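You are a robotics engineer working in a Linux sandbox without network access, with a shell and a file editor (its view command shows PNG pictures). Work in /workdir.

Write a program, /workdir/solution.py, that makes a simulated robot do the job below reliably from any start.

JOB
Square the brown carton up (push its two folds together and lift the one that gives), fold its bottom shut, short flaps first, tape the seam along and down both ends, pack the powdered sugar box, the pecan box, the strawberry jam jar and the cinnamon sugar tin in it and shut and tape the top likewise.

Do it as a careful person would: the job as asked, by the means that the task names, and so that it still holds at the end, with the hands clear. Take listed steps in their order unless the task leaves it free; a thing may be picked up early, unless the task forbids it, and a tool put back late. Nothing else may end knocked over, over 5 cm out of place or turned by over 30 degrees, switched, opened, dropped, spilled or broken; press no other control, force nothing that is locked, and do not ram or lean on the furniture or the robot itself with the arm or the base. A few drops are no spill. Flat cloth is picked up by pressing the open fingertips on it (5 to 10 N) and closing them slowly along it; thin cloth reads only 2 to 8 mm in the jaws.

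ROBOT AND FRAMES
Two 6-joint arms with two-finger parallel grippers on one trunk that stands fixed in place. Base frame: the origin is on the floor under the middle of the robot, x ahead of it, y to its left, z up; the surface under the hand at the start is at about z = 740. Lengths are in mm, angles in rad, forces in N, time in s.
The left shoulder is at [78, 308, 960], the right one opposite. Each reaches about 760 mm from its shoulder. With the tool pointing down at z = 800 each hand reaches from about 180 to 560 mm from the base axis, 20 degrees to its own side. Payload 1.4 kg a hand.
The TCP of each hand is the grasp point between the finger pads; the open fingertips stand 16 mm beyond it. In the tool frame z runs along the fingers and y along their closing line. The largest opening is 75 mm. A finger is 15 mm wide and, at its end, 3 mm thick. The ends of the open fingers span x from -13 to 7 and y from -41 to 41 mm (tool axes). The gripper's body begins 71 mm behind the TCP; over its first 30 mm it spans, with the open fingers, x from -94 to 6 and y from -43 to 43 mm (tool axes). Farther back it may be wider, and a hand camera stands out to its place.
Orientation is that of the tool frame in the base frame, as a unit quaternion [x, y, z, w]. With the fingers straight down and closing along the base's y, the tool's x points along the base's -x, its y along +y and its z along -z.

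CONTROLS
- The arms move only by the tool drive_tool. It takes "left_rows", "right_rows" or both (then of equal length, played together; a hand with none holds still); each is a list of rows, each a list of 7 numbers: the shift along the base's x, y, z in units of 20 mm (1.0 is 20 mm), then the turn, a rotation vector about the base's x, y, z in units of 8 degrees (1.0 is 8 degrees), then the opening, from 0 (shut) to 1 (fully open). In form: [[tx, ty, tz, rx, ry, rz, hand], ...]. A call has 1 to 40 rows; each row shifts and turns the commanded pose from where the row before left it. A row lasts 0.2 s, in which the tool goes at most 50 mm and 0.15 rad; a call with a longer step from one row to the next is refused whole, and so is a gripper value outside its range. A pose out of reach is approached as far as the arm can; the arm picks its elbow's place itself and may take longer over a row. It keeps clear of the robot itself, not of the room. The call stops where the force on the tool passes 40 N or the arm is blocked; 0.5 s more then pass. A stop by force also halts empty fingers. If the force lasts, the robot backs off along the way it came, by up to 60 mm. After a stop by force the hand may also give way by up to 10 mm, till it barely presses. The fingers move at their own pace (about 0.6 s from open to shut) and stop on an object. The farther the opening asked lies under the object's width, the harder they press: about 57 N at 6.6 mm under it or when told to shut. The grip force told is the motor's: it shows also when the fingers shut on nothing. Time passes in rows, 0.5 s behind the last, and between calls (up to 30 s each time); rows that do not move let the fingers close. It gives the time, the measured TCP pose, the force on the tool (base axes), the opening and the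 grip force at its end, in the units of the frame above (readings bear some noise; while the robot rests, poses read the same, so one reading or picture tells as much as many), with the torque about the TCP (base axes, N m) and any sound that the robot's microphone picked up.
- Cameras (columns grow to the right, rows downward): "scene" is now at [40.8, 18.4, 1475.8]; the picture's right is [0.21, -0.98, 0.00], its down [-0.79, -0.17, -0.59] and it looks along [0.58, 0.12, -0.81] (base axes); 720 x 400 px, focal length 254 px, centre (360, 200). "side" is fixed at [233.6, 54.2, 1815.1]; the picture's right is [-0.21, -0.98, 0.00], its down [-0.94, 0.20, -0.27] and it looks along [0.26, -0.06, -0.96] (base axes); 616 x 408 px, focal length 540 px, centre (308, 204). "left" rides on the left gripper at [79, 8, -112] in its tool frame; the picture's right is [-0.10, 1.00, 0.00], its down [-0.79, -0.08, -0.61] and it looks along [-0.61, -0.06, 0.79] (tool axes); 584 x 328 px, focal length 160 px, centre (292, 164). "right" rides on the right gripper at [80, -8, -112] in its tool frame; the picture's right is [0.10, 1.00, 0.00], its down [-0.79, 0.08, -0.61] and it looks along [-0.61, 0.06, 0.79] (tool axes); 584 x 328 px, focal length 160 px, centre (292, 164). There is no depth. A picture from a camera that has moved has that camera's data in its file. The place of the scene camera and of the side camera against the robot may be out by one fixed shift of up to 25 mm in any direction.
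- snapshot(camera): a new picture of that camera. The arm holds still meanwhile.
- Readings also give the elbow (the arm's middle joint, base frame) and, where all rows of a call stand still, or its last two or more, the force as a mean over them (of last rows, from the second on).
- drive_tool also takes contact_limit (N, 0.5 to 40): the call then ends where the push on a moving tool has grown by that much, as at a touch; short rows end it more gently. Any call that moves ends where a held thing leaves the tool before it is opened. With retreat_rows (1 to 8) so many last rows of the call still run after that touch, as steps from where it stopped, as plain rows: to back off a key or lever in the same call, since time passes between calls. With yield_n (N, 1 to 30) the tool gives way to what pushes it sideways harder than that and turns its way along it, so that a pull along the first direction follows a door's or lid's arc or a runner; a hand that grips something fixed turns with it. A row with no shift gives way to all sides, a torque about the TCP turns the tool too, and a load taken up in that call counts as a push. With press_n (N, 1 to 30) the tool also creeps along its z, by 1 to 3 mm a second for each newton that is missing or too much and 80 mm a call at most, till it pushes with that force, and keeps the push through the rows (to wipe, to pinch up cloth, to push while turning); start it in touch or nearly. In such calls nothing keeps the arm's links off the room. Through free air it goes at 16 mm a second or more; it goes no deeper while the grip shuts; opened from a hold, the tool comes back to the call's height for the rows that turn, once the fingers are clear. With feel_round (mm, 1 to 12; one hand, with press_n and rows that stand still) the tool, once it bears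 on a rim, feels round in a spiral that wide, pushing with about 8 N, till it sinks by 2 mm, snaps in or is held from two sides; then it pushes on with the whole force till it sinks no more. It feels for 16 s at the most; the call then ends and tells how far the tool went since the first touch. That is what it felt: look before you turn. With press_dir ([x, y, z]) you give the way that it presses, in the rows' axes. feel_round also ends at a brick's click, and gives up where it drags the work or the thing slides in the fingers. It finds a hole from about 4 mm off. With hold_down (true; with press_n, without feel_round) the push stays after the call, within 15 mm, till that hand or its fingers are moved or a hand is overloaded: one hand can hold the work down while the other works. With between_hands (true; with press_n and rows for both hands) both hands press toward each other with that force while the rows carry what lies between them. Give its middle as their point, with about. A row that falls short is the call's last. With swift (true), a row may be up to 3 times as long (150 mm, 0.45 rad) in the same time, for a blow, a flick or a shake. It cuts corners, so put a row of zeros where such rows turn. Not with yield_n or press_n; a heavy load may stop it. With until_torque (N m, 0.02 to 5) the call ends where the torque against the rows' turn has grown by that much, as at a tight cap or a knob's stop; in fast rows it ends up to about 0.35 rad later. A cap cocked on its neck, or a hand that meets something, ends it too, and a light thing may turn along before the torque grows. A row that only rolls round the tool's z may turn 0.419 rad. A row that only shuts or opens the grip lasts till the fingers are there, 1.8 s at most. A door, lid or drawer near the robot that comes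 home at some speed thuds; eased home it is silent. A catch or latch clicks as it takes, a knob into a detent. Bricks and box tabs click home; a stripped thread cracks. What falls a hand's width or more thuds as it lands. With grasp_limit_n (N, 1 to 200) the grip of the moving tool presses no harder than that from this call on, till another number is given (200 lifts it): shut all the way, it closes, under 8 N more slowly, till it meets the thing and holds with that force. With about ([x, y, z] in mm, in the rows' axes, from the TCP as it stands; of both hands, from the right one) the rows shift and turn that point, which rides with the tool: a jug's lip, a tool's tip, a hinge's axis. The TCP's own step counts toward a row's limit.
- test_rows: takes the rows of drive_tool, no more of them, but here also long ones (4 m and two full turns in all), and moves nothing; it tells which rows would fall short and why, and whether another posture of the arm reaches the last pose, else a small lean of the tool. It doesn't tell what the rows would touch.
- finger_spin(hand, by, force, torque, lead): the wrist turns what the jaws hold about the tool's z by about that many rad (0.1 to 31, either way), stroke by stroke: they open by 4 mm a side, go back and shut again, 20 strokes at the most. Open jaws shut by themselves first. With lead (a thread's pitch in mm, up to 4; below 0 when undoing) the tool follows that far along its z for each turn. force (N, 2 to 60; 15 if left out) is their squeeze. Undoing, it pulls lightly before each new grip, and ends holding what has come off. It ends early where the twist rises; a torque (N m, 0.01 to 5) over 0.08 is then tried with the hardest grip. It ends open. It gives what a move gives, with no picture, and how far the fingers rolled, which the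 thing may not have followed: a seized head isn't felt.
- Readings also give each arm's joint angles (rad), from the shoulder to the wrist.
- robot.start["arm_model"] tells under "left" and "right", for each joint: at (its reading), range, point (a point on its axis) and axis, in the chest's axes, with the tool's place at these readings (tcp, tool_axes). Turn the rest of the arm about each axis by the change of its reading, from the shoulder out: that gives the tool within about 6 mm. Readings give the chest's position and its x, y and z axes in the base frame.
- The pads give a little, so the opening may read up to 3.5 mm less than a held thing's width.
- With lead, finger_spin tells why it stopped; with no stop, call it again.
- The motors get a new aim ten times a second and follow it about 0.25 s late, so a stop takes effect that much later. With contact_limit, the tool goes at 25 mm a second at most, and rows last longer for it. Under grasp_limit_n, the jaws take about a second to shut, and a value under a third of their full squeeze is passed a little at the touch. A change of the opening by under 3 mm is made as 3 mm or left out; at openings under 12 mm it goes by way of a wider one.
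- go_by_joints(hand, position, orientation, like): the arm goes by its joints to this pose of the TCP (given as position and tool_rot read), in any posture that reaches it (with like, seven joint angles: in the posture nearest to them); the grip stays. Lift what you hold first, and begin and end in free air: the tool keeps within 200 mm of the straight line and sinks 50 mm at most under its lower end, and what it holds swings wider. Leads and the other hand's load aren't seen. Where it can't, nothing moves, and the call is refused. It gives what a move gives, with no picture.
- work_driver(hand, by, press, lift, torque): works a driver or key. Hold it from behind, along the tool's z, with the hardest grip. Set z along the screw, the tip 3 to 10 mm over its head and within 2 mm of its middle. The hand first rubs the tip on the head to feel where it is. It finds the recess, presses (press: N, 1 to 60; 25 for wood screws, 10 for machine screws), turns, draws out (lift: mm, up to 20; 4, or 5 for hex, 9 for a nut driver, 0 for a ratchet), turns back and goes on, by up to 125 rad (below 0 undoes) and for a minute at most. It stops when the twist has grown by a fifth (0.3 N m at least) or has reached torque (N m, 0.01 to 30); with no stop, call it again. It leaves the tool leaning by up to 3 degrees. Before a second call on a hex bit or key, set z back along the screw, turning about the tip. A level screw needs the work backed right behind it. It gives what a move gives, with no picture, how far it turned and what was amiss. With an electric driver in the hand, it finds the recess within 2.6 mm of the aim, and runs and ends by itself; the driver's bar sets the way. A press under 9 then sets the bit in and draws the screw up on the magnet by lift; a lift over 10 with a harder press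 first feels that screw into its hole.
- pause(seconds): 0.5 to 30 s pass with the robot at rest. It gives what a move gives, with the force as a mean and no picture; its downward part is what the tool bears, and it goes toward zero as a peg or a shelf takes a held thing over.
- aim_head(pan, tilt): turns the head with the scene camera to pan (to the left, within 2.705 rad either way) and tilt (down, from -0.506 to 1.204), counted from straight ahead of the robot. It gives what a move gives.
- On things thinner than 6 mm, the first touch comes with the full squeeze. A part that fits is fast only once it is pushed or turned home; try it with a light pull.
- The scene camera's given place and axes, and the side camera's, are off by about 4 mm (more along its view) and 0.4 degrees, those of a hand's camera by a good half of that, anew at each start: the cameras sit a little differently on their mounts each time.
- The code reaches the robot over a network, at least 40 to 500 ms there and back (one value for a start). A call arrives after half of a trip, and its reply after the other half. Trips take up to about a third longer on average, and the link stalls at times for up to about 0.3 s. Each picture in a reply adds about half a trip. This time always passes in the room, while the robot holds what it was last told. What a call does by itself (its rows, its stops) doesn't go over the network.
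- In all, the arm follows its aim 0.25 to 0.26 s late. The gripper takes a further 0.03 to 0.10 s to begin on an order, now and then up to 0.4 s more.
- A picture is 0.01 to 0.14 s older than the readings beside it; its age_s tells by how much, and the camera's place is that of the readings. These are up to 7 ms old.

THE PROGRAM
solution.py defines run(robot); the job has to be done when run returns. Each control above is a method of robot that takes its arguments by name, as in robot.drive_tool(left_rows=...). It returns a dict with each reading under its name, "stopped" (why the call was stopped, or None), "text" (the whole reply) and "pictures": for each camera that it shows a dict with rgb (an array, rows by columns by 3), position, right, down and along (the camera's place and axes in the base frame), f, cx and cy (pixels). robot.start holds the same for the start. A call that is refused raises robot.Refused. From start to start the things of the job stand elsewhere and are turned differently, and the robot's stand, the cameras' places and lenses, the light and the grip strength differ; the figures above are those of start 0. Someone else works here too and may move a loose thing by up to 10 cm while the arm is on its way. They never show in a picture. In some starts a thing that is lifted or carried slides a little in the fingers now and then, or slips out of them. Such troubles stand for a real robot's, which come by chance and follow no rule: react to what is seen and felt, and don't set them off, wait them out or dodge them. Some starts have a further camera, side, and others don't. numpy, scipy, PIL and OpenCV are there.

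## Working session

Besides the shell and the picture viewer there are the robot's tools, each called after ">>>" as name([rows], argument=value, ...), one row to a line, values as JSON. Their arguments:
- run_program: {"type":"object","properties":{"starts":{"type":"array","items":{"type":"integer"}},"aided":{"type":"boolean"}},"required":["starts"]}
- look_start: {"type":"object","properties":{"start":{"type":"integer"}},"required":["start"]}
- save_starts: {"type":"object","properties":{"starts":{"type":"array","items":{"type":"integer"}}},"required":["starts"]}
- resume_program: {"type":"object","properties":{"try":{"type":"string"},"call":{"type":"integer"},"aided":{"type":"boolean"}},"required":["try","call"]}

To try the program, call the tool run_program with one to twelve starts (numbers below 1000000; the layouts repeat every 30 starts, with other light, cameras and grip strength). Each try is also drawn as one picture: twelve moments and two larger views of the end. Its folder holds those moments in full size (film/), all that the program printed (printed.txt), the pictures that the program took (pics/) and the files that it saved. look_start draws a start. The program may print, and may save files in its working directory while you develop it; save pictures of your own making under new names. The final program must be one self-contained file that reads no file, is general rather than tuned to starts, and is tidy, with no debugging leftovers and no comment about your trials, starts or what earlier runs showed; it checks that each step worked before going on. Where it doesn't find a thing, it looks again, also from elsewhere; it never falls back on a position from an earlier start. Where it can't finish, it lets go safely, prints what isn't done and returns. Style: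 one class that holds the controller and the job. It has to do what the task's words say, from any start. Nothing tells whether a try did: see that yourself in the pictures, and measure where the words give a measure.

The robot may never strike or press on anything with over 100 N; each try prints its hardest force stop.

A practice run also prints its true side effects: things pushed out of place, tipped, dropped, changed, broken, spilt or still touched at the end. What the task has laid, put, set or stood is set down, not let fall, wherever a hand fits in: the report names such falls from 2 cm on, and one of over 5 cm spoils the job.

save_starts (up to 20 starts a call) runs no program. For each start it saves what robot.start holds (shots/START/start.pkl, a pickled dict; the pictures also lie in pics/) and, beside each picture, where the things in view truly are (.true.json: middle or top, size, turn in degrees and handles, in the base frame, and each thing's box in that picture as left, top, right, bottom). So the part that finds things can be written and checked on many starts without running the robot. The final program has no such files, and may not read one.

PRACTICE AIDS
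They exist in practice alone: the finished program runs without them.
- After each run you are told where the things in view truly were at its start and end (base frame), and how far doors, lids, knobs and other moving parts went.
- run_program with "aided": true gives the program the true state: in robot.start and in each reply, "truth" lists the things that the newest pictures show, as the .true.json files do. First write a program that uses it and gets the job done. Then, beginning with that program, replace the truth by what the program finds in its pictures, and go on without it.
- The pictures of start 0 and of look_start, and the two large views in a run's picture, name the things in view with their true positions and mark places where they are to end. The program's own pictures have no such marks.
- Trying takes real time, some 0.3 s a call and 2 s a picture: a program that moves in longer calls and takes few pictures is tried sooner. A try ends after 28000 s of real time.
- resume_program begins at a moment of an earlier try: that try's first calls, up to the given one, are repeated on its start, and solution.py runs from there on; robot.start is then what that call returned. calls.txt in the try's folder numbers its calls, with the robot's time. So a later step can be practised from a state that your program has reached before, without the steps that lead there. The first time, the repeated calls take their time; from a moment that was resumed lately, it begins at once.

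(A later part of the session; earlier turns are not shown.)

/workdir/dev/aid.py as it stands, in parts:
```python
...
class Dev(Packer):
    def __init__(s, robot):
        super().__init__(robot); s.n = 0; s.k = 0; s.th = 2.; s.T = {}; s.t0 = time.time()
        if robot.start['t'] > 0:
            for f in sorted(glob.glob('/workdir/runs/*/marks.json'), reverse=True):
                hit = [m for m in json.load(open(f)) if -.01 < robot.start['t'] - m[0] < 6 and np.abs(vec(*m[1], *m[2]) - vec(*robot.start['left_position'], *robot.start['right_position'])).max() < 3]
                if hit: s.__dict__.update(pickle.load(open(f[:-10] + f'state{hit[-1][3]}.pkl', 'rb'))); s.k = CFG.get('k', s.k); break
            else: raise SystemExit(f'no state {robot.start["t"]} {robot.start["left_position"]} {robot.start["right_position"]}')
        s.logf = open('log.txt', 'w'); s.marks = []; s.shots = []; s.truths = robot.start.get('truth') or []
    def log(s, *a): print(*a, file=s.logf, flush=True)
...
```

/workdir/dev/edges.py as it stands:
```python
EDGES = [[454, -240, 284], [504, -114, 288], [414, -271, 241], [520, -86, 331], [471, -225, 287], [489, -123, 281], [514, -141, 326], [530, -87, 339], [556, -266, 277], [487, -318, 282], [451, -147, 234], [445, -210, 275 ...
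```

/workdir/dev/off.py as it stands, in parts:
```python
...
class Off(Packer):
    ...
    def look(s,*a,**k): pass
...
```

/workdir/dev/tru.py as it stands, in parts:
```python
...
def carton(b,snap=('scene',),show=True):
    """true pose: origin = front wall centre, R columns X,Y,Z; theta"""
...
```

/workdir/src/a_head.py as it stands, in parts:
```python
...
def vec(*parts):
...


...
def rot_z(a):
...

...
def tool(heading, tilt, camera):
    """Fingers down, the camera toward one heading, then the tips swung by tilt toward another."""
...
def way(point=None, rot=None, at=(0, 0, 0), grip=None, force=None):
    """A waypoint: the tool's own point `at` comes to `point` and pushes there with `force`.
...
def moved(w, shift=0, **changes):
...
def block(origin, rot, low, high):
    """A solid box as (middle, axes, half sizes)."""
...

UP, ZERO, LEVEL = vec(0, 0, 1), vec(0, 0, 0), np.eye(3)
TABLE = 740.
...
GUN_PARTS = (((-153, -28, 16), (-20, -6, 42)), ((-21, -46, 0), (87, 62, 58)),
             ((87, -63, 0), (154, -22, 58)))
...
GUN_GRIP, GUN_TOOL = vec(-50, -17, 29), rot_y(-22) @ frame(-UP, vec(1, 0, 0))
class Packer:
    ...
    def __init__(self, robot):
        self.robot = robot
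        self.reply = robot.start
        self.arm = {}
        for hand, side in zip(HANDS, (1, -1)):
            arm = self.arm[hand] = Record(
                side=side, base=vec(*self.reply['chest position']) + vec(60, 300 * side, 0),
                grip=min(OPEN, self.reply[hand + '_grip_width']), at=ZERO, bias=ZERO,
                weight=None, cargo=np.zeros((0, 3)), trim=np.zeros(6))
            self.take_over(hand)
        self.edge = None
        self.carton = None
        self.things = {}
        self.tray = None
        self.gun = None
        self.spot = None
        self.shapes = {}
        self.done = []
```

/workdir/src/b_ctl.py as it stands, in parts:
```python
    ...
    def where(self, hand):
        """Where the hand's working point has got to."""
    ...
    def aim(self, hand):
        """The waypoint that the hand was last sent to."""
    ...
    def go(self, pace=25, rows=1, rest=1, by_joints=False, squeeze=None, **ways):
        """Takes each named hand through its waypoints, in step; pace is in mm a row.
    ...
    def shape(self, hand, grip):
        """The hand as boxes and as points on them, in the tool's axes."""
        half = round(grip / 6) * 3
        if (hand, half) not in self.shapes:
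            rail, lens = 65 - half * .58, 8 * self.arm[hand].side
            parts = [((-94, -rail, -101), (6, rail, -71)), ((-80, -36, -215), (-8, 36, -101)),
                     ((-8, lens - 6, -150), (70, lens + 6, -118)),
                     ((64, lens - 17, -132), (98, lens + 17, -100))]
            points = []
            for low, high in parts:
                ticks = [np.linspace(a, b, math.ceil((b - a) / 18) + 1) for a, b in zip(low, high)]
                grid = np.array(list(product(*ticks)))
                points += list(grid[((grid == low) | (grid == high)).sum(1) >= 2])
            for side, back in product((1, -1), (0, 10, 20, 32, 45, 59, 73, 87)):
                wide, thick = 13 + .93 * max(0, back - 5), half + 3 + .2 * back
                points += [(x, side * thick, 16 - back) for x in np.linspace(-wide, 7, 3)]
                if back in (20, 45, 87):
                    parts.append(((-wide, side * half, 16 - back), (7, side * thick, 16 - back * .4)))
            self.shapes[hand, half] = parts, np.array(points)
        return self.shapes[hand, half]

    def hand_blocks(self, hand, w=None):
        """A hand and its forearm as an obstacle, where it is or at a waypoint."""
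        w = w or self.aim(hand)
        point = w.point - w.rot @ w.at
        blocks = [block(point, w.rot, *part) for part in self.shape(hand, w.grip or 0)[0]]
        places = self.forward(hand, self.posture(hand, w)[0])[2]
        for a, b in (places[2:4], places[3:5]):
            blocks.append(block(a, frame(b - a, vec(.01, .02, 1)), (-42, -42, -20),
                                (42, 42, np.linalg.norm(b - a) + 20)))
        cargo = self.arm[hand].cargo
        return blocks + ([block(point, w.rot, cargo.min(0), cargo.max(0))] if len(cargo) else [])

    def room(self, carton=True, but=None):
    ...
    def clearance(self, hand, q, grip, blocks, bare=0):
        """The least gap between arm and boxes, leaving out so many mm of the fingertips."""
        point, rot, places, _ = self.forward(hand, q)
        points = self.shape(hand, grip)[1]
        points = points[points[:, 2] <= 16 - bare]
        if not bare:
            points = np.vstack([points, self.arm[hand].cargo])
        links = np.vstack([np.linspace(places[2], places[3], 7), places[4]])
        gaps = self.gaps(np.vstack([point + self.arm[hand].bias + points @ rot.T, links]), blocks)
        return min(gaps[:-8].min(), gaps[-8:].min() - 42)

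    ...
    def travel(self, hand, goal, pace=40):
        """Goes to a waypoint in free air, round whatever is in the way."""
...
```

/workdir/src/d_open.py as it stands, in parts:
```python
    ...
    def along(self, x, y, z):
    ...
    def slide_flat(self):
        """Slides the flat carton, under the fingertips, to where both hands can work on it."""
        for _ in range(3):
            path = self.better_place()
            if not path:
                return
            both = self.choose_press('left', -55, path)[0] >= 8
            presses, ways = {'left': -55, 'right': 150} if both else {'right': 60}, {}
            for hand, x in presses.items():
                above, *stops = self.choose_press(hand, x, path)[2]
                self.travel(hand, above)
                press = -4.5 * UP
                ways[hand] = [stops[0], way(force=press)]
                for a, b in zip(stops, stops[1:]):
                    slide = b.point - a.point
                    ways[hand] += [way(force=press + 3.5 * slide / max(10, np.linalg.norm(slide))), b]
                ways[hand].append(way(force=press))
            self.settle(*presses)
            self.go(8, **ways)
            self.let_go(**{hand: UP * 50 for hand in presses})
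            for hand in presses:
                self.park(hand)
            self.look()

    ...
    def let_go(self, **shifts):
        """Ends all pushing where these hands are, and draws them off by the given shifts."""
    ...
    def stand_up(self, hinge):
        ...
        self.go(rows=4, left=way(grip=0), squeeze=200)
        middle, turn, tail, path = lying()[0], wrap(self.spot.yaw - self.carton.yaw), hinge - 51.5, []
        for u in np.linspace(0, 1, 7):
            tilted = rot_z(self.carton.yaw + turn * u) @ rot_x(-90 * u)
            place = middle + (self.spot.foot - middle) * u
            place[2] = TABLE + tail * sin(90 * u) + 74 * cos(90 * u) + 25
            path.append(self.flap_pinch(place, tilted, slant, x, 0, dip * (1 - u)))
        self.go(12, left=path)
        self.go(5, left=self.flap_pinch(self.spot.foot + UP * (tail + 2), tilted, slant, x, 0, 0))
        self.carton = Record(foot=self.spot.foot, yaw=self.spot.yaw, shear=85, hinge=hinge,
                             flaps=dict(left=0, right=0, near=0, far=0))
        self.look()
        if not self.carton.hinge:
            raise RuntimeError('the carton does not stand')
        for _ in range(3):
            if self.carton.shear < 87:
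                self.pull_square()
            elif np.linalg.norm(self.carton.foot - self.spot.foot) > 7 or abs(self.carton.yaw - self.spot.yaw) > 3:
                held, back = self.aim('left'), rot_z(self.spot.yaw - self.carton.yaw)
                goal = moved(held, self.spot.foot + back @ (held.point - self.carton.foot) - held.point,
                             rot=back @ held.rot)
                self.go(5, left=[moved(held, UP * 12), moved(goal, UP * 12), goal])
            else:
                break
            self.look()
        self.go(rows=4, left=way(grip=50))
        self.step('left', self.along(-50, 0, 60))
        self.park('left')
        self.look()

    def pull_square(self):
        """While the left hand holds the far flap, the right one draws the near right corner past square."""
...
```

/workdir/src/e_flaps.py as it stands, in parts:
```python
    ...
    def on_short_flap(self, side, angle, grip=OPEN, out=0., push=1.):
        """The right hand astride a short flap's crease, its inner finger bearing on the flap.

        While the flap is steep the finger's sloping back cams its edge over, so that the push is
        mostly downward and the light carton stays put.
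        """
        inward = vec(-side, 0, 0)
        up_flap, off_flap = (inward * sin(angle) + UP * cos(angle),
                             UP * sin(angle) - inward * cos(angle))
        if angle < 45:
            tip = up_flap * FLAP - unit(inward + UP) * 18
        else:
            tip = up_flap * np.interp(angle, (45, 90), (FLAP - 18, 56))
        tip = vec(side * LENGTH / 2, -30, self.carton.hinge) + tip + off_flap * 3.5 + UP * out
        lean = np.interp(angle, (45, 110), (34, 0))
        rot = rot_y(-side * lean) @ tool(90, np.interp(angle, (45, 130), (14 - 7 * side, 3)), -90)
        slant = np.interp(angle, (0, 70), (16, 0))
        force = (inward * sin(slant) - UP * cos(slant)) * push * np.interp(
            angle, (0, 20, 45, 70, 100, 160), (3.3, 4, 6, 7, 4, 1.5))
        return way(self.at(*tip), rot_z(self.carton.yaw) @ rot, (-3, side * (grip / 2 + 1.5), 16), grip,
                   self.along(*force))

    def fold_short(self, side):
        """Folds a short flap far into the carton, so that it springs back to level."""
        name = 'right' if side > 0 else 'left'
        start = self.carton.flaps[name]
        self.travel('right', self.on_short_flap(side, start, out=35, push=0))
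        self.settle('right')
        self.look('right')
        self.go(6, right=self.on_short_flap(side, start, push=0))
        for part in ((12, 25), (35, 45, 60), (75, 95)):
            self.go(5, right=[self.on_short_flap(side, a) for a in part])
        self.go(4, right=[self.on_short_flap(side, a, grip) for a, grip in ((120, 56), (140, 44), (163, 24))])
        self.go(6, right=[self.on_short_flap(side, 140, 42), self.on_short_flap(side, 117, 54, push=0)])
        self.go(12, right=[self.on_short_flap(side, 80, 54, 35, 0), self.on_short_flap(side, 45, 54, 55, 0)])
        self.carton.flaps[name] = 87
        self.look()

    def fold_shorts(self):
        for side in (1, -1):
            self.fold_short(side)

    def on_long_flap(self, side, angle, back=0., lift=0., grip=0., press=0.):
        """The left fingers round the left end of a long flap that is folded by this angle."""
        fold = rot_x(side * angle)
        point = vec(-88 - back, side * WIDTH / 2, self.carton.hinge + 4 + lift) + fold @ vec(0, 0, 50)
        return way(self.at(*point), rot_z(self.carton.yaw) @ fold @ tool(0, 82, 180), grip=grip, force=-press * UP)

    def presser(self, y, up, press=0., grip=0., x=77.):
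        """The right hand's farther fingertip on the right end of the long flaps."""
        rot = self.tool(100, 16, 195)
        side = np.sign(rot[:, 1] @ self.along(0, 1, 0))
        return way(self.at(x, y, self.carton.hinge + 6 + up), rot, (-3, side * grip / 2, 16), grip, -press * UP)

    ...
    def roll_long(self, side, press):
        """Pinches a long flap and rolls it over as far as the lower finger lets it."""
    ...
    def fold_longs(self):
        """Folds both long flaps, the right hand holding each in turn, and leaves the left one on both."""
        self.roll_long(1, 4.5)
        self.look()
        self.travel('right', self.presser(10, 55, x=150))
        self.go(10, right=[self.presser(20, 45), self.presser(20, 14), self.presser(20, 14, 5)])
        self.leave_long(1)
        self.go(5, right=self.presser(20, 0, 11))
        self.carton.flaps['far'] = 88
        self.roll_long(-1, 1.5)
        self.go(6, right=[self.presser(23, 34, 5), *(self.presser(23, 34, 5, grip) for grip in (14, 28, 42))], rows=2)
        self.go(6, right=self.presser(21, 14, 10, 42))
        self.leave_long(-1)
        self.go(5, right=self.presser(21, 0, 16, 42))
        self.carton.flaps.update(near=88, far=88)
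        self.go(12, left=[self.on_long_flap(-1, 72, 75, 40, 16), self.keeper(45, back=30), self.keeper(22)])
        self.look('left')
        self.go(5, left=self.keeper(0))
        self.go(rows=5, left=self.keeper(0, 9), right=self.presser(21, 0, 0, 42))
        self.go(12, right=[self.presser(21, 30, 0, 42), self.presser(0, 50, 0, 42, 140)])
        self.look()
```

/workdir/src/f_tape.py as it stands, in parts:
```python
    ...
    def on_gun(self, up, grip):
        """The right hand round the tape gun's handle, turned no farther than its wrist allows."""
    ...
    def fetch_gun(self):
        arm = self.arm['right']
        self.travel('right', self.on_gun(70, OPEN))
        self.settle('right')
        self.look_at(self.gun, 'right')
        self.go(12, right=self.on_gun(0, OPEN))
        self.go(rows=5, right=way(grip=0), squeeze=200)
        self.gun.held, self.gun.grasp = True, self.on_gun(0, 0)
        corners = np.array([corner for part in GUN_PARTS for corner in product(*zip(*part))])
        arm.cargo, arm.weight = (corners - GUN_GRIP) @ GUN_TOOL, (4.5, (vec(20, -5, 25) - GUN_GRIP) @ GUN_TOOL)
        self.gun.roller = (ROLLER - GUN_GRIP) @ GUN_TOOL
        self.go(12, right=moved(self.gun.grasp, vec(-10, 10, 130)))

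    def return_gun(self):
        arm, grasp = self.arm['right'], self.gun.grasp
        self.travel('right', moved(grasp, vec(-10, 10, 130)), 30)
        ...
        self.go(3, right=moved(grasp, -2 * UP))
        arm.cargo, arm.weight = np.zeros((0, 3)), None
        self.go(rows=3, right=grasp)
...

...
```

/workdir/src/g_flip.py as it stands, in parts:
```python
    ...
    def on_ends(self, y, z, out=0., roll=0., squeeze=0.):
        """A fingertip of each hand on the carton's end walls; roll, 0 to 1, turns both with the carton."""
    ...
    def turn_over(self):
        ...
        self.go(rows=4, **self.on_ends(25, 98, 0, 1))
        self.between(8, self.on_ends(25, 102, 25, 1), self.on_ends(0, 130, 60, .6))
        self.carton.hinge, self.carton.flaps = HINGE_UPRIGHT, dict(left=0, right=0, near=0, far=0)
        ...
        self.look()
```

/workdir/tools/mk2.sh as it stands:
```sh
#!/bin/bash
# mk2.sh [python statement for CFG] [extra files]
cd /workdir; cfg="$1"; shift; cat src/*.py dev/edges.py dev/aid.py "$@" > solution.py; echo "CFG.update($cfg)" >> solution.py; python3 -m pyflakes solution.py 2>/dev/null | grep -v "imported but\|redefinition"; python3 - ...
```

```bash
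cd /workdir; python3 - <<'E'
s=open('src/a_head.py').read()
s=s.replace('''UP, ZERO, LEVEL =''','''def edge_points(middle, axes, half):
    """Points along the edges of a box."""
    grid = np.array(list(product(*(np.linspace(-h, h, math.ceil(h / 9) + 1) for h in half))))
    return middle + grid[(np.abs(grid) >= half - 1e-6).sum(1) >= 2] @ axes.T


UP, ZERO, LEVEL =''')
s=s.replace("weight=None, cargo=np.zeros((0, 3)), trim","weight=None, cargo=[], trim")
open('src/a_head.py','w').write(s)
s=open('src/b_ctl.py').read()
s=s.replace('''            points = []
            for low, high in parts:
                ticks = [np.linspace(a, b, math.ceil((b - a) / 18) + 1) for a, b in zip(low, high)]
                grid = np.array(list(product(*ticks)))
                points += list(grid[((grid == low) | (grid == high)).sum(1) >= 2])
''','''            points = [point for part in parts for point in edge_points(*block(ZERO, LEVEL, *part))]
''')
s=s.replace('''        cargo = self.arm[hand].cargo
        return blocks + ([block(point, w.rot, cargo.min(0), cargo.max(0))] if len(cargo) else [])
''','''        return blocks + [(point + w.rot @ middle, w.rot @ axes, half) for middle, axes, half in self.arm[hand].cargo]

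    def load(self, hand, blocks=(), weight=None):
        """Notes what the hand now carries: boxes of the room, and their weight with its point."""
        w, arm = self.aim(hand), self.arm[hand]
        point = w.point - w.rot @ w.at
        arm.cargo = [((middle - point) @ w.rot, w.rot.T @ axes, half) for middle, axes, half in blocks]
        arm.outline = [edge_points(*part) for part in arm.cargo]
        arm.weight = weight and (weight[0], (weight[1] - point) @ w.rot)
''')
s=s.replace("points = np.vstack([points, self.arm[hand].cargo])","points = np.vstack([points, *self.arm[hand].outline])")
open('src/b_ctl.py','w').write(s)
s=open('src/a_head.py').read().replace("cargo=[], trim","cargo=[], outline=[], trim"); open('src/a_head.py','w').write(s)
s=open('src/f_tape.py').read()
a=s.index("        corners = np.array"); b=s.index("        self.gun.roller =")
s=s[:a]+"""        axes = self.gun.grasp.rot @ GUN_TOOL.T
        foot = self.gun.grasp.point - axes @ GUN_GRIP
        self.load('right', [block(foot, axes, *part) for part in GUN_PARTS], (4.5, foot + axes @ vec(20, -5, 25)))
"""+s[b:]
s=s.replace("        arm = self.arm['right']\n        self.travel('right', self.on_gun(70","        self.travel('right', self.on_gun(70")
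s=s.replace("arm, grasp = self.arm['right'], self.gun.grasp","grasp = self.gun.grasp").replace("arm.cargo, arm.weight = np.zeros((0, 3)), None","self.load('right')")
open('src/f_tape.py','w').write(s)
s=open('src/e_flaps.py').read()
s=s.replace("rot = self.tool(100, 16, 195)","rot = self.tool(100, 16, 195) if x < 100 else self.tool(75, 38, 215)")
s=s.replace("self.presser(10, 55, x=150)","self.presser(10, 55, x=125)").replace("self.presser(0, 50, 0, 42, 140)","self.presser(0, 55, 0, 42, 125)")
s=s.replace("[self.presser(20, 45), self.presser(20, 14),","[self.presser(20, 38), self.presser(20, 14),")
open('src/e_flaps.py','w').write(s)
s=open('src/g_flip.py').read()
s=s.replace("self.on_ends(0, 130, 60, .6))","self.on_ends(-20, 120, 60, 1))")
open('src/g_flip.py','w').write(s)
s=open('dev/aid.py').read()
s=s.replace("            else: raise SystemExit(","            else: raise SystemExit(").replace("        s.logf = open(","        for a in s.arm.values():\n            if not isinstance(a.cargo, list): a.cargo = []; a.outline = []\n        s.logf = open(")
open('dev/aid.py','w').write(s)
E
python3 dev/s5.py 0 q | grep -v "carton [-0-9][0-9]*;$\|room2"; tools/mk2.sh "stop=7,pics=True"
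```

```text
fold the short bottom flaps
fold the long bottom flaps
tape the bottom
   lay_tape:6T n44 r ik 2 room1 10;
turn the carton over
   between:1 n12 l ik 33 carton 23; r ik -16 room1 16;
   park:3T n12 r ik -6 room1 37;
fold the short top flaps
fold the long top flaps
tape the top
```

>>> resume_program(try="runs/077_start3", call=38, aided=true)

```text
start 3: the program crashed; ended at 210 s after 64 calls; force stops 0; side effects: brunch carton back is still touched; brunch carton back bottom is still touched; brunch carton right is still touched; picture: runs/078_start3/film.png
truly, at the start (base frame, mm): brown carton middle [520.0, -86.0, 742.0], turned -83.0 degrees; powdered sugar box middle [468.0, 283.0, 762.0], turned -99.0 degrees; brown carton inside top [471.0, -92.0, 813.0], turned -83.0 degrees; pecan box middle [453.0, 188.0, 760.0], turned -99.0 degrees; strawberry jam jar middle [565.0, 268.0, 766.0], turned -99.0 degrees; cinnamon sugar tin middle [550.0, 173.0, 764.0], turned -99.0 degrees; brown carton left bottom flap middle [430.0, -67.0, 748.0], turned to 0.0 degrees (shut 90.0, open 0.0); brown carton front bottom flap middle [429.0, -97.0, 742.0], turned to 0.0 degrees (shut 90.0, open 0.0); brown carton back bottom flap middle [446.0, -236.0, 751.0], turned to 0.0 degrees (shut 90.0, open 0.0); brown carton left wall middle [516.0, -56.0, 748.0], turned to 2.0 degrees (shut 90.0, open 0.0); brown carton back wall middle [537.0, -225.0, 751.0], turned to 178.0 degrees (shut 90.0, open 0.0); brown carton left top flap middle [603.0, -46.0, 748.0], turned to 0.0 degrees (shut 90.0, open 0.0); brown carton front top flap middle [611.0, -75.0, 742.0], turned to 0.0 degrees (shut 90.0, open 0.0); yellow napkin middle [536.0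, 549.0, 764.0], its own corners [[503.0, 579.0, 741.0], [524.0, 431.0, 745.0], [565.0, 575.0, 799.0], [544.0, 673.0, 729.0]], 22% lying open; brown carton back top flap middle [628.0, -214.0, 751.0], turned to 0.0 degrees (shut 90.0, open 0.0); toppings tray middle [508.0, 228.0, 746.0], turned -99.0 degrees
truly, at the end (base frame, mm): brown carton middle [482.0, -45.0, 742.0], turned -40.0 degrees; powdered sugar box middle [468.0, 283.0, 762.0], turned -99.0 degrees; brown carton inside top [450.0, -83.0, 813.0], turned -40.0 degrees; pecan box middle [453.0, 188.0, 760.0], turned -99.0 degrees; strawberry jam jar middle [565.0, 268.0, 766.0], turned -99.0 degrees; cinnamon sugar tin middle [550.0, 173.0, 764.0], turned -99.0 degrees; brown carton right wall middle [558.0, -108.0, 814.0], turned to 92.3 degrees (shut 90.0, open 0.0); brown carton back bottom flap middle [419.0, -111.0, 883.0], turned to 3.7 degrees (shut 90.0, open 0.0); brown carton left bottom flap middle [393.0, -44.0, 815.0], turned to 83.2 degrees (shut 90.0, open 0.0); brown carton right bottom flap middle [494.0, -166.0, 813.0], turned to 19.4 degrees (shut 90.0, open 0.0); brown carton back wall middle [477.0, -41.0, 885.0], turned to 87.7 degrees (shut 90.0, open 0.0); brown carton right top flap middle [614.0, -41.0, 813.0], turned to -0.0 degrees (shut 90.0, open 0.0); brown carton left wall middle [401.0, 22.0, 813.0], turned to 92.3 degrees (shut 90.0, open 0.0); brown carton front bottom flap middle [424.0, -115.0, 742.0], turned to 0.4 degrees (shut 90.0, open 0.0); brown carton front top flap middle [540.0, 25.0, 742.0], turned to 1.1 degrees (shut 90.0, open 0.0); brown carton back top flap middle [536.0, 29.0, 885.0], turned to 1.2 degrees (shut 90.0, open 0.0)
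truly, parts that move: brown carton left bottom flap turns from 90 (shut) to 0 (open) degrees: 0 at the start, 0 to 157.8 on the way, 83.2 at the end; brown carton front bottom flap turns from 90 (shut) to 0 (open) degrees: 0 at the start, -2.7 to 0.4 on the way, 0.4 at the end; brown carton back bottom flap turns from 90 (shut) to 0 (open) degrees: 0 at the start, -5 to 3.7 on the way, 3.7 at the end; brown carton left wall turns from 90 (shut) to 0 (open) degrees: 2 at the start, 2 to 135 on the way, 92.3 at the end; brown carton back wall turns from 90 (shut) to 0 (open) degrees: 178 at the start, 45 to 178 on the way, 87.7 at the end; brown carton left top flap turns from 90 (shut) to 0 (open) degrees: 0 at the start, 0 to 1.4 on the way, 1.3 at the end; brown carton front top flap turns from 90 (shut) to 0 (open) degrees: 0 at the start, 0 to 3 on the way, 1.1 at the end; brown carton back top flap turns from 90 (shut) to 0 (open) degrees: 0 at the start, 0 to 1.5 on the way, 1.2 at the end
Traceback (most recent call last):
  File "solution.py", line 1127, in run
    (Dev if CFG['vision'] else Aided)(robot).work()
    ~~~~~~~~~~~~~~~~~~~~~~~~~~~~~~~~~~~~~~~~~~~~~^^
  File "solution.py", line 1100, in work
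    step(); s.k += 1; s.mark()
    ~~~~^^
  File "solution.py", line 840, in fold_longs
    self.roll_long(-1, 1.5)
    ~~~~~~~~~~~~~~^^^^^^^^^
  File "solution.py", line 818, in roll_long
    start = self.carton.flaps[name]
            ~~~~~~~~~~~~~~~~~^^^^^^
KeyError: 'near'
```

```bash
cd /workdir; cut -c1-200 runs/078_start3/log.txt | head -70
```

```text
== 3 stand the carton up (call 38)
   choose_pinch 16 (30, -35, 14)
#39 travel:stand_up | c 519,-134,74 yaw -86 th 85 
#43 stand_up:9 l(-23,-113,146) e[-1 0 -1] F[0 0 0] w60 | c 519,-134,73 yaw -86 th 85 
#44 stand_up:10 l(-12,-109,170) e[11 4 24] F[-4 -3 -1] w3 | c 522,-135,91 yaw -86 th 88 up [-20, 0, 98] 
#45 stand_up:17 l(22,-47,261) e[-2 0 -4] F[0 0 1] w3 | c 440,-201,138 yaw -58 th 84 up [-5, -99, 12] 
#46 stand_up:18 l(27,-42,251) e[3 5 9] F[0 0 -1] w3 | c 443,-202,132 yaw -57 th 77 up [-1, -100, 8] 
   pull_square 14 None
#48 travel:pull_square | c 443,-202,132 yaw -57 th 76 up [0, -100, 8] 
#49 pull_square:9 r(71,-37,281) e[1 1 1] F[0 0 -1] w0 | c 452,-221,131 yaw -57 th 93 up [0, -100, 6] bB=2
#50 pull_square:9 r(70,-38,280) e[0 0 0] F[0 0 -1] w0 | c 452,-221,131 yaw -57 th 93 up [0, -100, 6] bB=2
#51 travel:park | c 452,-221,131 yaw -57 th 92 up [0, -100, 6] bB=2
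#53 stand_up:31 l(-44,43,249) e[6 6 7] F[-2 -1 0] w3 | c 439,-218,131 yaw -54 th 88 up [0, -100, 6] bB=2 fT=2
#55 stand_up:31 l(-30,45,252) e[4 5 10] F[0 -1 -1] w3 | c 432,-219,132 yaw -55 th 84 up [0, -100, 9] 
#57 stand_up:35 l(-29,51,248) e[3 5 6] F[-1 -1 0] w50 | c 442,-212,127 yaw -55 th 84 
#58 stand_up:36 l(-80,46,305) e[2 0 3] F[0 0 0] w50 | c 439,-211,126 yaw -53 th 84 
#59 travel:park | c 439,-211,126 yaw -54 th 84 
== 4 fold the short bottom flaps (call 60)
#61 travel:fold_short | c 439,-211,126 yaw -54 th 84 
#67 fold_short:7 r(120,-28,238) e[0 2 1] F[0 0 0] w74 | c 439,-211,126 yaw -53 th 84 
#68 fold_short:9 r(92,-29,233) e[5 1 1] F[-2 0 -3] w74 | c 435,-205,126 yaw -54 th 82 rB=11
#69 fold_short:9 r(59,-24,213) e[3 6 4] F[0 0 -9] w74 | c 434,-204,126 yaw -53 th 81 bB=-5 rB=41
#70 fold_short:9 r(73,-27,192) e[28 3 15] F[-3  1 -11] w74 | c 434,-202,126 yaw -54 th 83 bB=-2 rB=40
#71 fold_short:10 r(83,-29,123) e[1 1 -3] F[0 0 -2] w24 | c 407,-163,126 yaw -49 th 83 rB=20
#72 fold_short:11 r(52,-31,156) e[2 -1 0] F[0 0 -3] w54 | c 403,-159,126 yaw -47 th 83 rB=20
#73 fold_short:12 r(66,-28,274) e[0 2 0] F[0 0 1] w54 | c 403,-159,126 yaw -47 th 83 rB=20
#75 travel:fold_short | c 403,-159,126 yaw -47 th 83 rB=20
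#81 fold_short:7 r(-119,-30,244) e[0 0 7] F[0 0 -1] w74 | c 403,-159,126 yaw -47 th 83 rB=20
#82 fold_short:9 r(-92,-32,239) e[-4 -2 7] F[0 1 -8] w74 | c 404,-158,126 yaw -47 th 83 lB=21 rB=20
#83 fold_short:9 r(-63,-31,208) e[-7 -1 0] F[1 0 -8] w74 | c 403,-160,126 yaw -48 th 86 fB=-3 lB=59 rB=20
#84 fold_short:9 r(-54,-32,175) e[-8 -2 -2] F[1 0 -4] w74 | c 405,-161,126 yaw -49 th 87 lB=94 rB=20
#85 fold_short:10 r(-80,-32,128) e[2 -2 2] F[0 1 -2] w23 | c 408,-155,130 yaw -44 th 87 up [6, -100, 1] lB=158 rB=19
#86 fold_short:11 r(-50,-30,157) e[1 0 1] F[0 0 -1] w54 | c 407,-154,126 yaw -44 th 87 lB=112 rB=19
#87 fold_short:12 r(-64,-30,275) e[3 0 1] F[-1 1 -1] w54 | c 409,-157,126 yaw -44 th 87 lB=99 rB=19
== 5 fold the long bottom flaps (call 88)
#89 travel:roll_long | c 409,-157,126 yaw -44 th 87 lB=99 rB=19
#94 roll_long:7 l(-87,72,232) e[1 -1 -1] F[-2 0 1] w40 | c 409,-157,126 yaw -44 th 87 lB=99 rB=19
#95 roll_long:8 l(-86,70,233) e[2 -3 0] F[-5 1 2] w3 | c 413,-154,128 yaw -45 th 88 up [1, -100, 2] bB=2 lB=84 rB=19
#96 roll_long:9 l(-87,20,176) e[1 -4 -20] F[-3 1 -1] w3 | c 490,-79,86 yaw -47 th 92 up [-10, -6, 99] bB=-5 lB=83 rB=20 fT=3
#98 travel:fold_longs | c 491,-74,85 yaw -47 th 91 up [-11, 0, 99] bB=-3 lB=83 rB=20
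#99 fold_longs:5 r(117,36,61) e[40 16 41] F[-4  6 -19] w0 | c 494,-51,84 yaw -42 th 92 up [-11, 0, 99] bB=-5 lB=83 rB=20
#100 leave_long:1 l(-83,-71,140) e[5 -95 117] F[119 37 -24] w16 | c 480,-43,73 yaw -40 th 92 bB=4 lB=83 rB=19  >>left hand out of reach, approached as far as the arm can: row 3 (row 3: the arm would m
#101 leave_long:2 l(-82,-70,140) e[61 -94 117] F[94 35 -26] w16 | c 480,-43,73 yaw -40 th 92 bB=4 lB=83 rB=19  >>left hand out of reach, approached as far as the arm can: row 1 (row 1: the arm would m
#102 fold_longs:7 r(90,26,36) e[13 6 30] F[-1  5 -23] w0 | c 480,-43,73 yaw -40 th 92 bB=4 lB=83 rB=19
```

```bash
cd /workdir; python3 - <<'E'
s=open('src/e_flaps.py').read()
s=s.replace("lean = np.interp(angle, (45, 110), (34, 0))","lean = np.interp(angle, (58, 112), (36, 0))")
s=s.replace("slant = np.interp(angle, (0, 70), (16, 0))","slant = np.interp(angle, (0, 55, 90), (16, 20, 0))")
s=s.replace("(3.3, 4, 6, 7, 4, 1.5))","(3.3, 4, 6.5, 7.5, 4, 1.5))")
a=s.index("        for part in ((12, 25)"); b=s.index("    def on_long_flap")
s=s[:a]+'''        for part in ((12, 25), (35, 45, 60), (75, 95)):
            self.go(5, right=[self.on_short_flap(side, max(a, start)) for a in part])
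        if side * (self.where('right') - self.aim('right').point) @ self.along(1, 0, 0) > 18:
            self.let_go(right=UP * 70)
        else:
            self.go(4, right=[self.on_short_flap(side, a, grip) for a, grip in ((120, 56), (140, 44), (160, 26))])
            self.go(6, right=[self.on_short_flap(side, 140, 42), self.on_short_flap(side, 117, 54, push=0)])
            self.go(12, right=[self.on_short_flap(side, 80, 54, 35, 0), self.on_short_flap(side, 45, 54, 55, 0)])
            self.carton.flaps[name] = 92
        self.look()

    def fold_shorts(self):
        """Folds first the flap whose push squares the carton; lying in it, that one keeps it square."""
        sides = dict(left=-1, right=1)
        for name in sorted(sides, key=lambda name: sides[name] * (90.5 - self.carton.shear)):
            for _ in range(3):
                if self.carton.flaps[name] < 78:
                    self.fold_short(sides[name])
            if self.carton.flaps[name] < 72:
                raise RuntimeError(f'the {name} short flap does not stay down')

'''+s[b:]
s=s.replace("        self.roll_long(1, 4.5)\n        self.look()\n","        self.roll_long(1, 4.5)\n        self.look()\n        if not self.carton.hinge or self.carton.flaps['far'] < 55:\n            raise RuntimeError('the far long flap does not fold')\n")
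open('src/e_flaps.py','w').write(s)
s=open('src/d_open.py').read()
a=s.index("        for _ in range(3):\n            if self.carton.shear < 87:"); b=s.index("        self.go(rows=4, left=way(grip=50))")
s=s[:a]+'''        for _ in range(2):
            if np.linalg.norm(self.carton.foot - self.spot.foot) > 9 or abs(self.carton.yaw - self.spot.yaw) > 4:
                held, back = self.aim('left'), rot_z(self.spot.yaw - self.carton.yaw)
                goal = moved(held, self.spot.foot + back @ (held.point - self.carton.foot) - held.point,
                             rot=back @ held.rot)
                self.go(5, left=[moved(held, UP * 22), moved(goal, UP * 22), goal])
                self.look()
        for _ in range(2):
            if self.carton.shear < 86:
                self.pull_square()
                self.look()
'''+s[b:]
s=s.replace("UP * (tail + 2), tilted","UP * (tail + 5), tilted")
open('src/d_open.py','w').write(s)
E
tools/mk2.sh "stop=8,pics=True"
```

```text
(no output)
```

>>> run_program(starts=[0,3], aided=true)

```text
start 0: the program ran to its end; ended at 417 s after 177 calls; force stops 0; side effects: none; picture: runs/079_start0/film.png
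truly, at the start (base frame, mm): brown carton middle [454.0, -240.0, 742.0], turned -102.0 degrees; powdered sugar box middle [575.0, 171.0, 762.0], turned -152.0 degrees; brown carton inside top [405.0, -230.0, 813.0], turned -102.0 degrees; pecan box middle [491.0, 125.0, 760.0], turned -152.0 degrees; strawberry jam jar middle [622.0, 85.0, 766.0], turned -152.0 degrees; cinnamon sugar tin middle [538.0, 39.0, 764.0], turned -152.0 degrees; brown carton front bottom flap middle [364.0, -221.0, 742.0], turned to 0.0 degrees (shut 90.0, open 0.0); brown carton left bottom flap middle [374.0, -193.0, 748.0], turned to 0.0 degrees (shut 90.0, open 0.0); brown carton back bottom flap middle [335.0, -358.0, 751.0], turned to 0.0 degrees (shut 90.0, open 0.0); brown carton left wall middle [460.0, -211.0, 748.0], turned to 2.0 degrees (shut 90.0, open 0.0); brown carton back wall middle [424.0, -377.0, 751.0], turned to 178.0 degrees (shut 90.0, open 0.0); brown carton left top flap middle [545.0, -229.0, 748.0], turned to 0.0 degrees (shut 90.0, open 0.0); brown carton front top flap middle [543.0, -260.0, 742.0], turned to 0.0 degrees (shut 90.0, open 0.0); yellow napkin middle [486.0, 499.0, 764.0], its own corners [[453.0, 529.0, 741.0], [474.0, 381.0, 745.0], [515.0, 525.0, 799.0], [494.0, 623.0, 729.0]], 22% lying open; brown carton back top flap middle [514.0, -396.0, 751.0], turned to 0.0 degrees (shut 90.0, open 0.0); red tape gun middle [509.0, -581.0, 769.0], turned 13.0 degrees
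truly, at the end (base frame, mm): brown carton middle [502.0, -211.0, 797.0], turned -57.0 degrees; powdered sugar box middle [575.0, 171.0, 762.0], turned -152.0 degrees; brown carton inside top [442.0, -250.0, 748.0], turned -57.0 degrees; pecan box middle [491.0, 125.0, 760.0], turned -152.0 degrees; strawberry jam jar middle [622.0, 85.0, 766.0], turned -152.0 degrees; cinnamon sugar tin middle [538.0, 39.0, 764.0], turned -152.0 degrees; brown carton back top flap middle [385.0, -293.0, 889.0], turned to 1.2 degrees (shut 90.0, open 0.0); brown carton right top flap middle [499.0, -337.0, 885.0], turned to -0.0 degrees (shut 90.0, open 0.0); brown carton back wall middle [385.0, -293.0, 797.0], turned to 92.4 degrees (shut 90.0, open 0.0); brown carton right wall middle [499.0, -338.0, 797.0], turned to 87.6 degrees (shut 90.0, open 0.0); yellow napkin middle [486.0, 499.0, 764.0], its own corners [[453.0, 529.0, 741.0], [474.0, 381.0, 745.0], [515.0, 525.0, 799.0], [494.0, 623.0, 729.0]], 22% lying open; brown carton left top flap middle [389.0, -167.0, 885.0], turned to 1.5 degrees (shut 90.0, open 0.0); brown carton back bottom flap middle [415.0, -274.0, 742.0], turned to 90.1 degrees (shut 90.0, open 0.0); brown carton front top flap middle [502.0, -211.0, 889.0], turned to 1.3 degrees (shut 90.0, open 0.0); brown carton right bottom flap middle [478.0, -308.0, 746.0], turned to 89.8 degrees (shut 90.0, open 0.0); red tape gun middle [502.0, -571.0, 769.0], turned 22.0 degrees
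truly, parts that move: brown carton front bottom flap turns from 90 (shut) to 0 (open) degrees: 0 at the start, -4.1 to 90.3 on the way, 90.1 at the end; brown carton left bottom flap turns from 90 (shut) to 0 (open) degrees: 0 at the start, -0.1 to 154.7 on the way, 89.8 at the end; brown carton back bottom flap turns from 90 (shut) to 0 (open) degrees: 0 at the start, -1.4 to 90.4 on the way, 90.1 at the end; brown carton left wall turns from 90 (shut) to 0 (open) degrees: 2 at the start, 2 to 135 on the way, 87.6 at the end; brown carton back wall turns from 90 (shut) to 0 (open) degrees: 178 at the start, 45 to 178 on the way, 92.4 at the end; brown carton left top flap turns from 90 (shut) to 0 (open) degrees: 0 at the start, 0 to 2 on the way, 1.5 at the end; brown carton front top flap turns from 90 (shut) to 0 (open) degrees: 0 at the start, -0.9 to 11.4 on the way, 1.3 at the end; brown carton back top flap turns from 90 (shut) to 0 (open) degrees: 0 at the start, -2.2 to 2.9 on the way, 1.2 at the end
0@0 1@8 2@18 3@39 4@60 5@85 6@117 7@157 end@177 real 244s | c 444,-252,57 yaw -57 th 92 bB=90 rB=90

start 3: the program ran to its end; ended at 406 s after 175 calls; force stops 1, the hardest at 40 N; side effects: none; picture: runs/079_start3/film.png
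truly, at the start (base frame, mm): brown carton middle [520.0, -86.0, 742.0], turned -83.0 degrees; powdered sugar box middle [468.0, 283.0, 762.0], turned -99.0 degrees; brown carton inside top [471.0, -92.0, 813.0], turned -83.0 degrees; pecan box middle [453.0, 188.0, 760.0], turned -99.0 degrees; strawberry jam jar middle [565.0, 268.0, 766.0], turned -99.0 degrees; cinnamon sugar tin middle [550.0, 173.0, 764.0], turned -99.0 degrees; brown carton left bottom flap middle [430.0, -67.0, 748.0], turned to 0.0 degrees (shut 90.0, open 0.0); brown carton front bottom flap middle [429.0, -97.0, 742.0], turned to 0.0 degrees (shut 90.0, open 0.0); brown carton back bottom flap middle [446.0, -236.0, 751.0], turned to 0.0 degrees (shut 90.0, open 0.0); brown carton left wall middle [516.0, -56.0, 748.0], turned to 2.0 degrees (shut 90.0, open 0.0); brown carton back wall middle [537.0, -225.0, 751.0], turned to 178.0 degrees (shut 90.0, open 0.0); brown carton left top flap middle [603.0, -46.0, 748.0], turned to 0.0 degrees (shut 90.0, open 0.0); brown carton front top flap middle [611.0, -75.0, 742.0], turned to 0.0 degrees (shut 90.0, open 0.0); yellow napkin middle [536.0, 549.0, 764.0], its own corners [[503.0, 579.0, 741.0], [524.0, 431.0, 745.0], [565.0, 575.0, 799.0], [544.0, 673.0, 729.0]], 22% lying open; brown carton back top flap middle [628.0, -214.0, 751.0], turned to 0.0 degrees (shut 90.0, open 0.0); toppings tray middle [508.0, 228.0, 746.0], turned -99.0 degrees
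truly, at the end (base frame, mm): brown carton middle [692.0, 222.0, 910.0], turned -38.0 degrees; powdered sugar box middle [463.0, 308.0, 762.0], turned -99.0 degrees; brown carton inside top [703.0, 262.0, 834.0], turned -38.0 degrees; pecan box middle [454.0, 239.0, 760.0], turned -48.0 degrees; strawberry jam jar middle [564.0, 269.0, 766.0], turned -99.0 degrees; cinnamon sugar tin middle [573.0, 212.0, 764.0], turned -112.0 degrees; yellow napkin middle [536.0, 549.0, 764.0], its own corners [[503.0, 579.0, 741.0], [524.0, 431.0, 745.0], [565.0, 575.0, 799.0], [544.0, 673.0, 729.0]], 22% lying open; red tape gun middle [548.0, -529.0, 769.0], turned 30.0 degrees; brown carton left top flap middle [546.0, 214.0, 874.0], turned to 1.1 degrees (shut 90.0, open 0.0); brown carton left wall middle [597.0, 284.0, 862.0], turned to 88.9 degrees (shut 90.0, open 0.0); toppings tray middle [508.0, 229.0, 746.0], turned -99.0 degrees; brown carton left bottom flap middle [656.0, 305.0, 847.0], turned to 85.9 degrees (shut 90.0, open 0.0); brown carton front top flap middle [639.0, 149.0, 923.0], turned to -0.9 degrees (shut 90.0, open 0.0); brown carton back top flap middle [604.0, 150.0, 784.0], turned to 1.0 degrees (shut 90.0, open 0.0); brown carton back wall middle [658.0, 223.0, 771.0], turned to 91.1 degrees (shut 90.0, open 0.0); brown carton front bottom flap middle [743.0, 294.0, 890.0], turned to 13.1 degrees (shut 90.0, open 0.0)
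truly, parts that move: brown carton left bottom flap turns from 90 (shut) to 0 (open) degrees: 0 at the start, 0 to 155 on the way, 85.9 at the end; brown carton front bottom flap turns from 90 (shut) to 0 (open) degrees: 0 at the start, -8.2 to 89.1 on the way, 13.1 at the end; brown carton back bottom flap turns from 90 (shut) to 0 (open) degrees: 0 at the start, -0.8 to 90.4 on the way, 50.6 at the end; brown carton left wall turns from 90 (shut) to 0 (open) degrees: 2 at the start, 2 to 135 on the way, 88.9 at the end; brown carton back wall turns from 90 (shut) to 0 (open) degrees: 178 at the start, 45 to 178 on the way, 91.1 at the end; brown carton left top flap turns from 90 (shut) to 0 (open) degrees: 0 at the start, 0 to 1.1 on the way, 1.1 at the end; brown carton front top flap turns from 90 (shut) to 0 (open) degrees: 0 at the start, -1.3 to 9.1 on the way, -0.9 at the end; brown carton back top flap turns from 90 (shut) to 0 (open) degrees: 0 at the start, -1.5 to 2.2 on the way, 1 at the end
0@0 1@8 2@17 3@36 4@58 5@84 6@115 7@157 end@175 real 237s | c 675,222,100 yaw -38 th 89 up [-21, 14, -97] fB=13 lB=86
```

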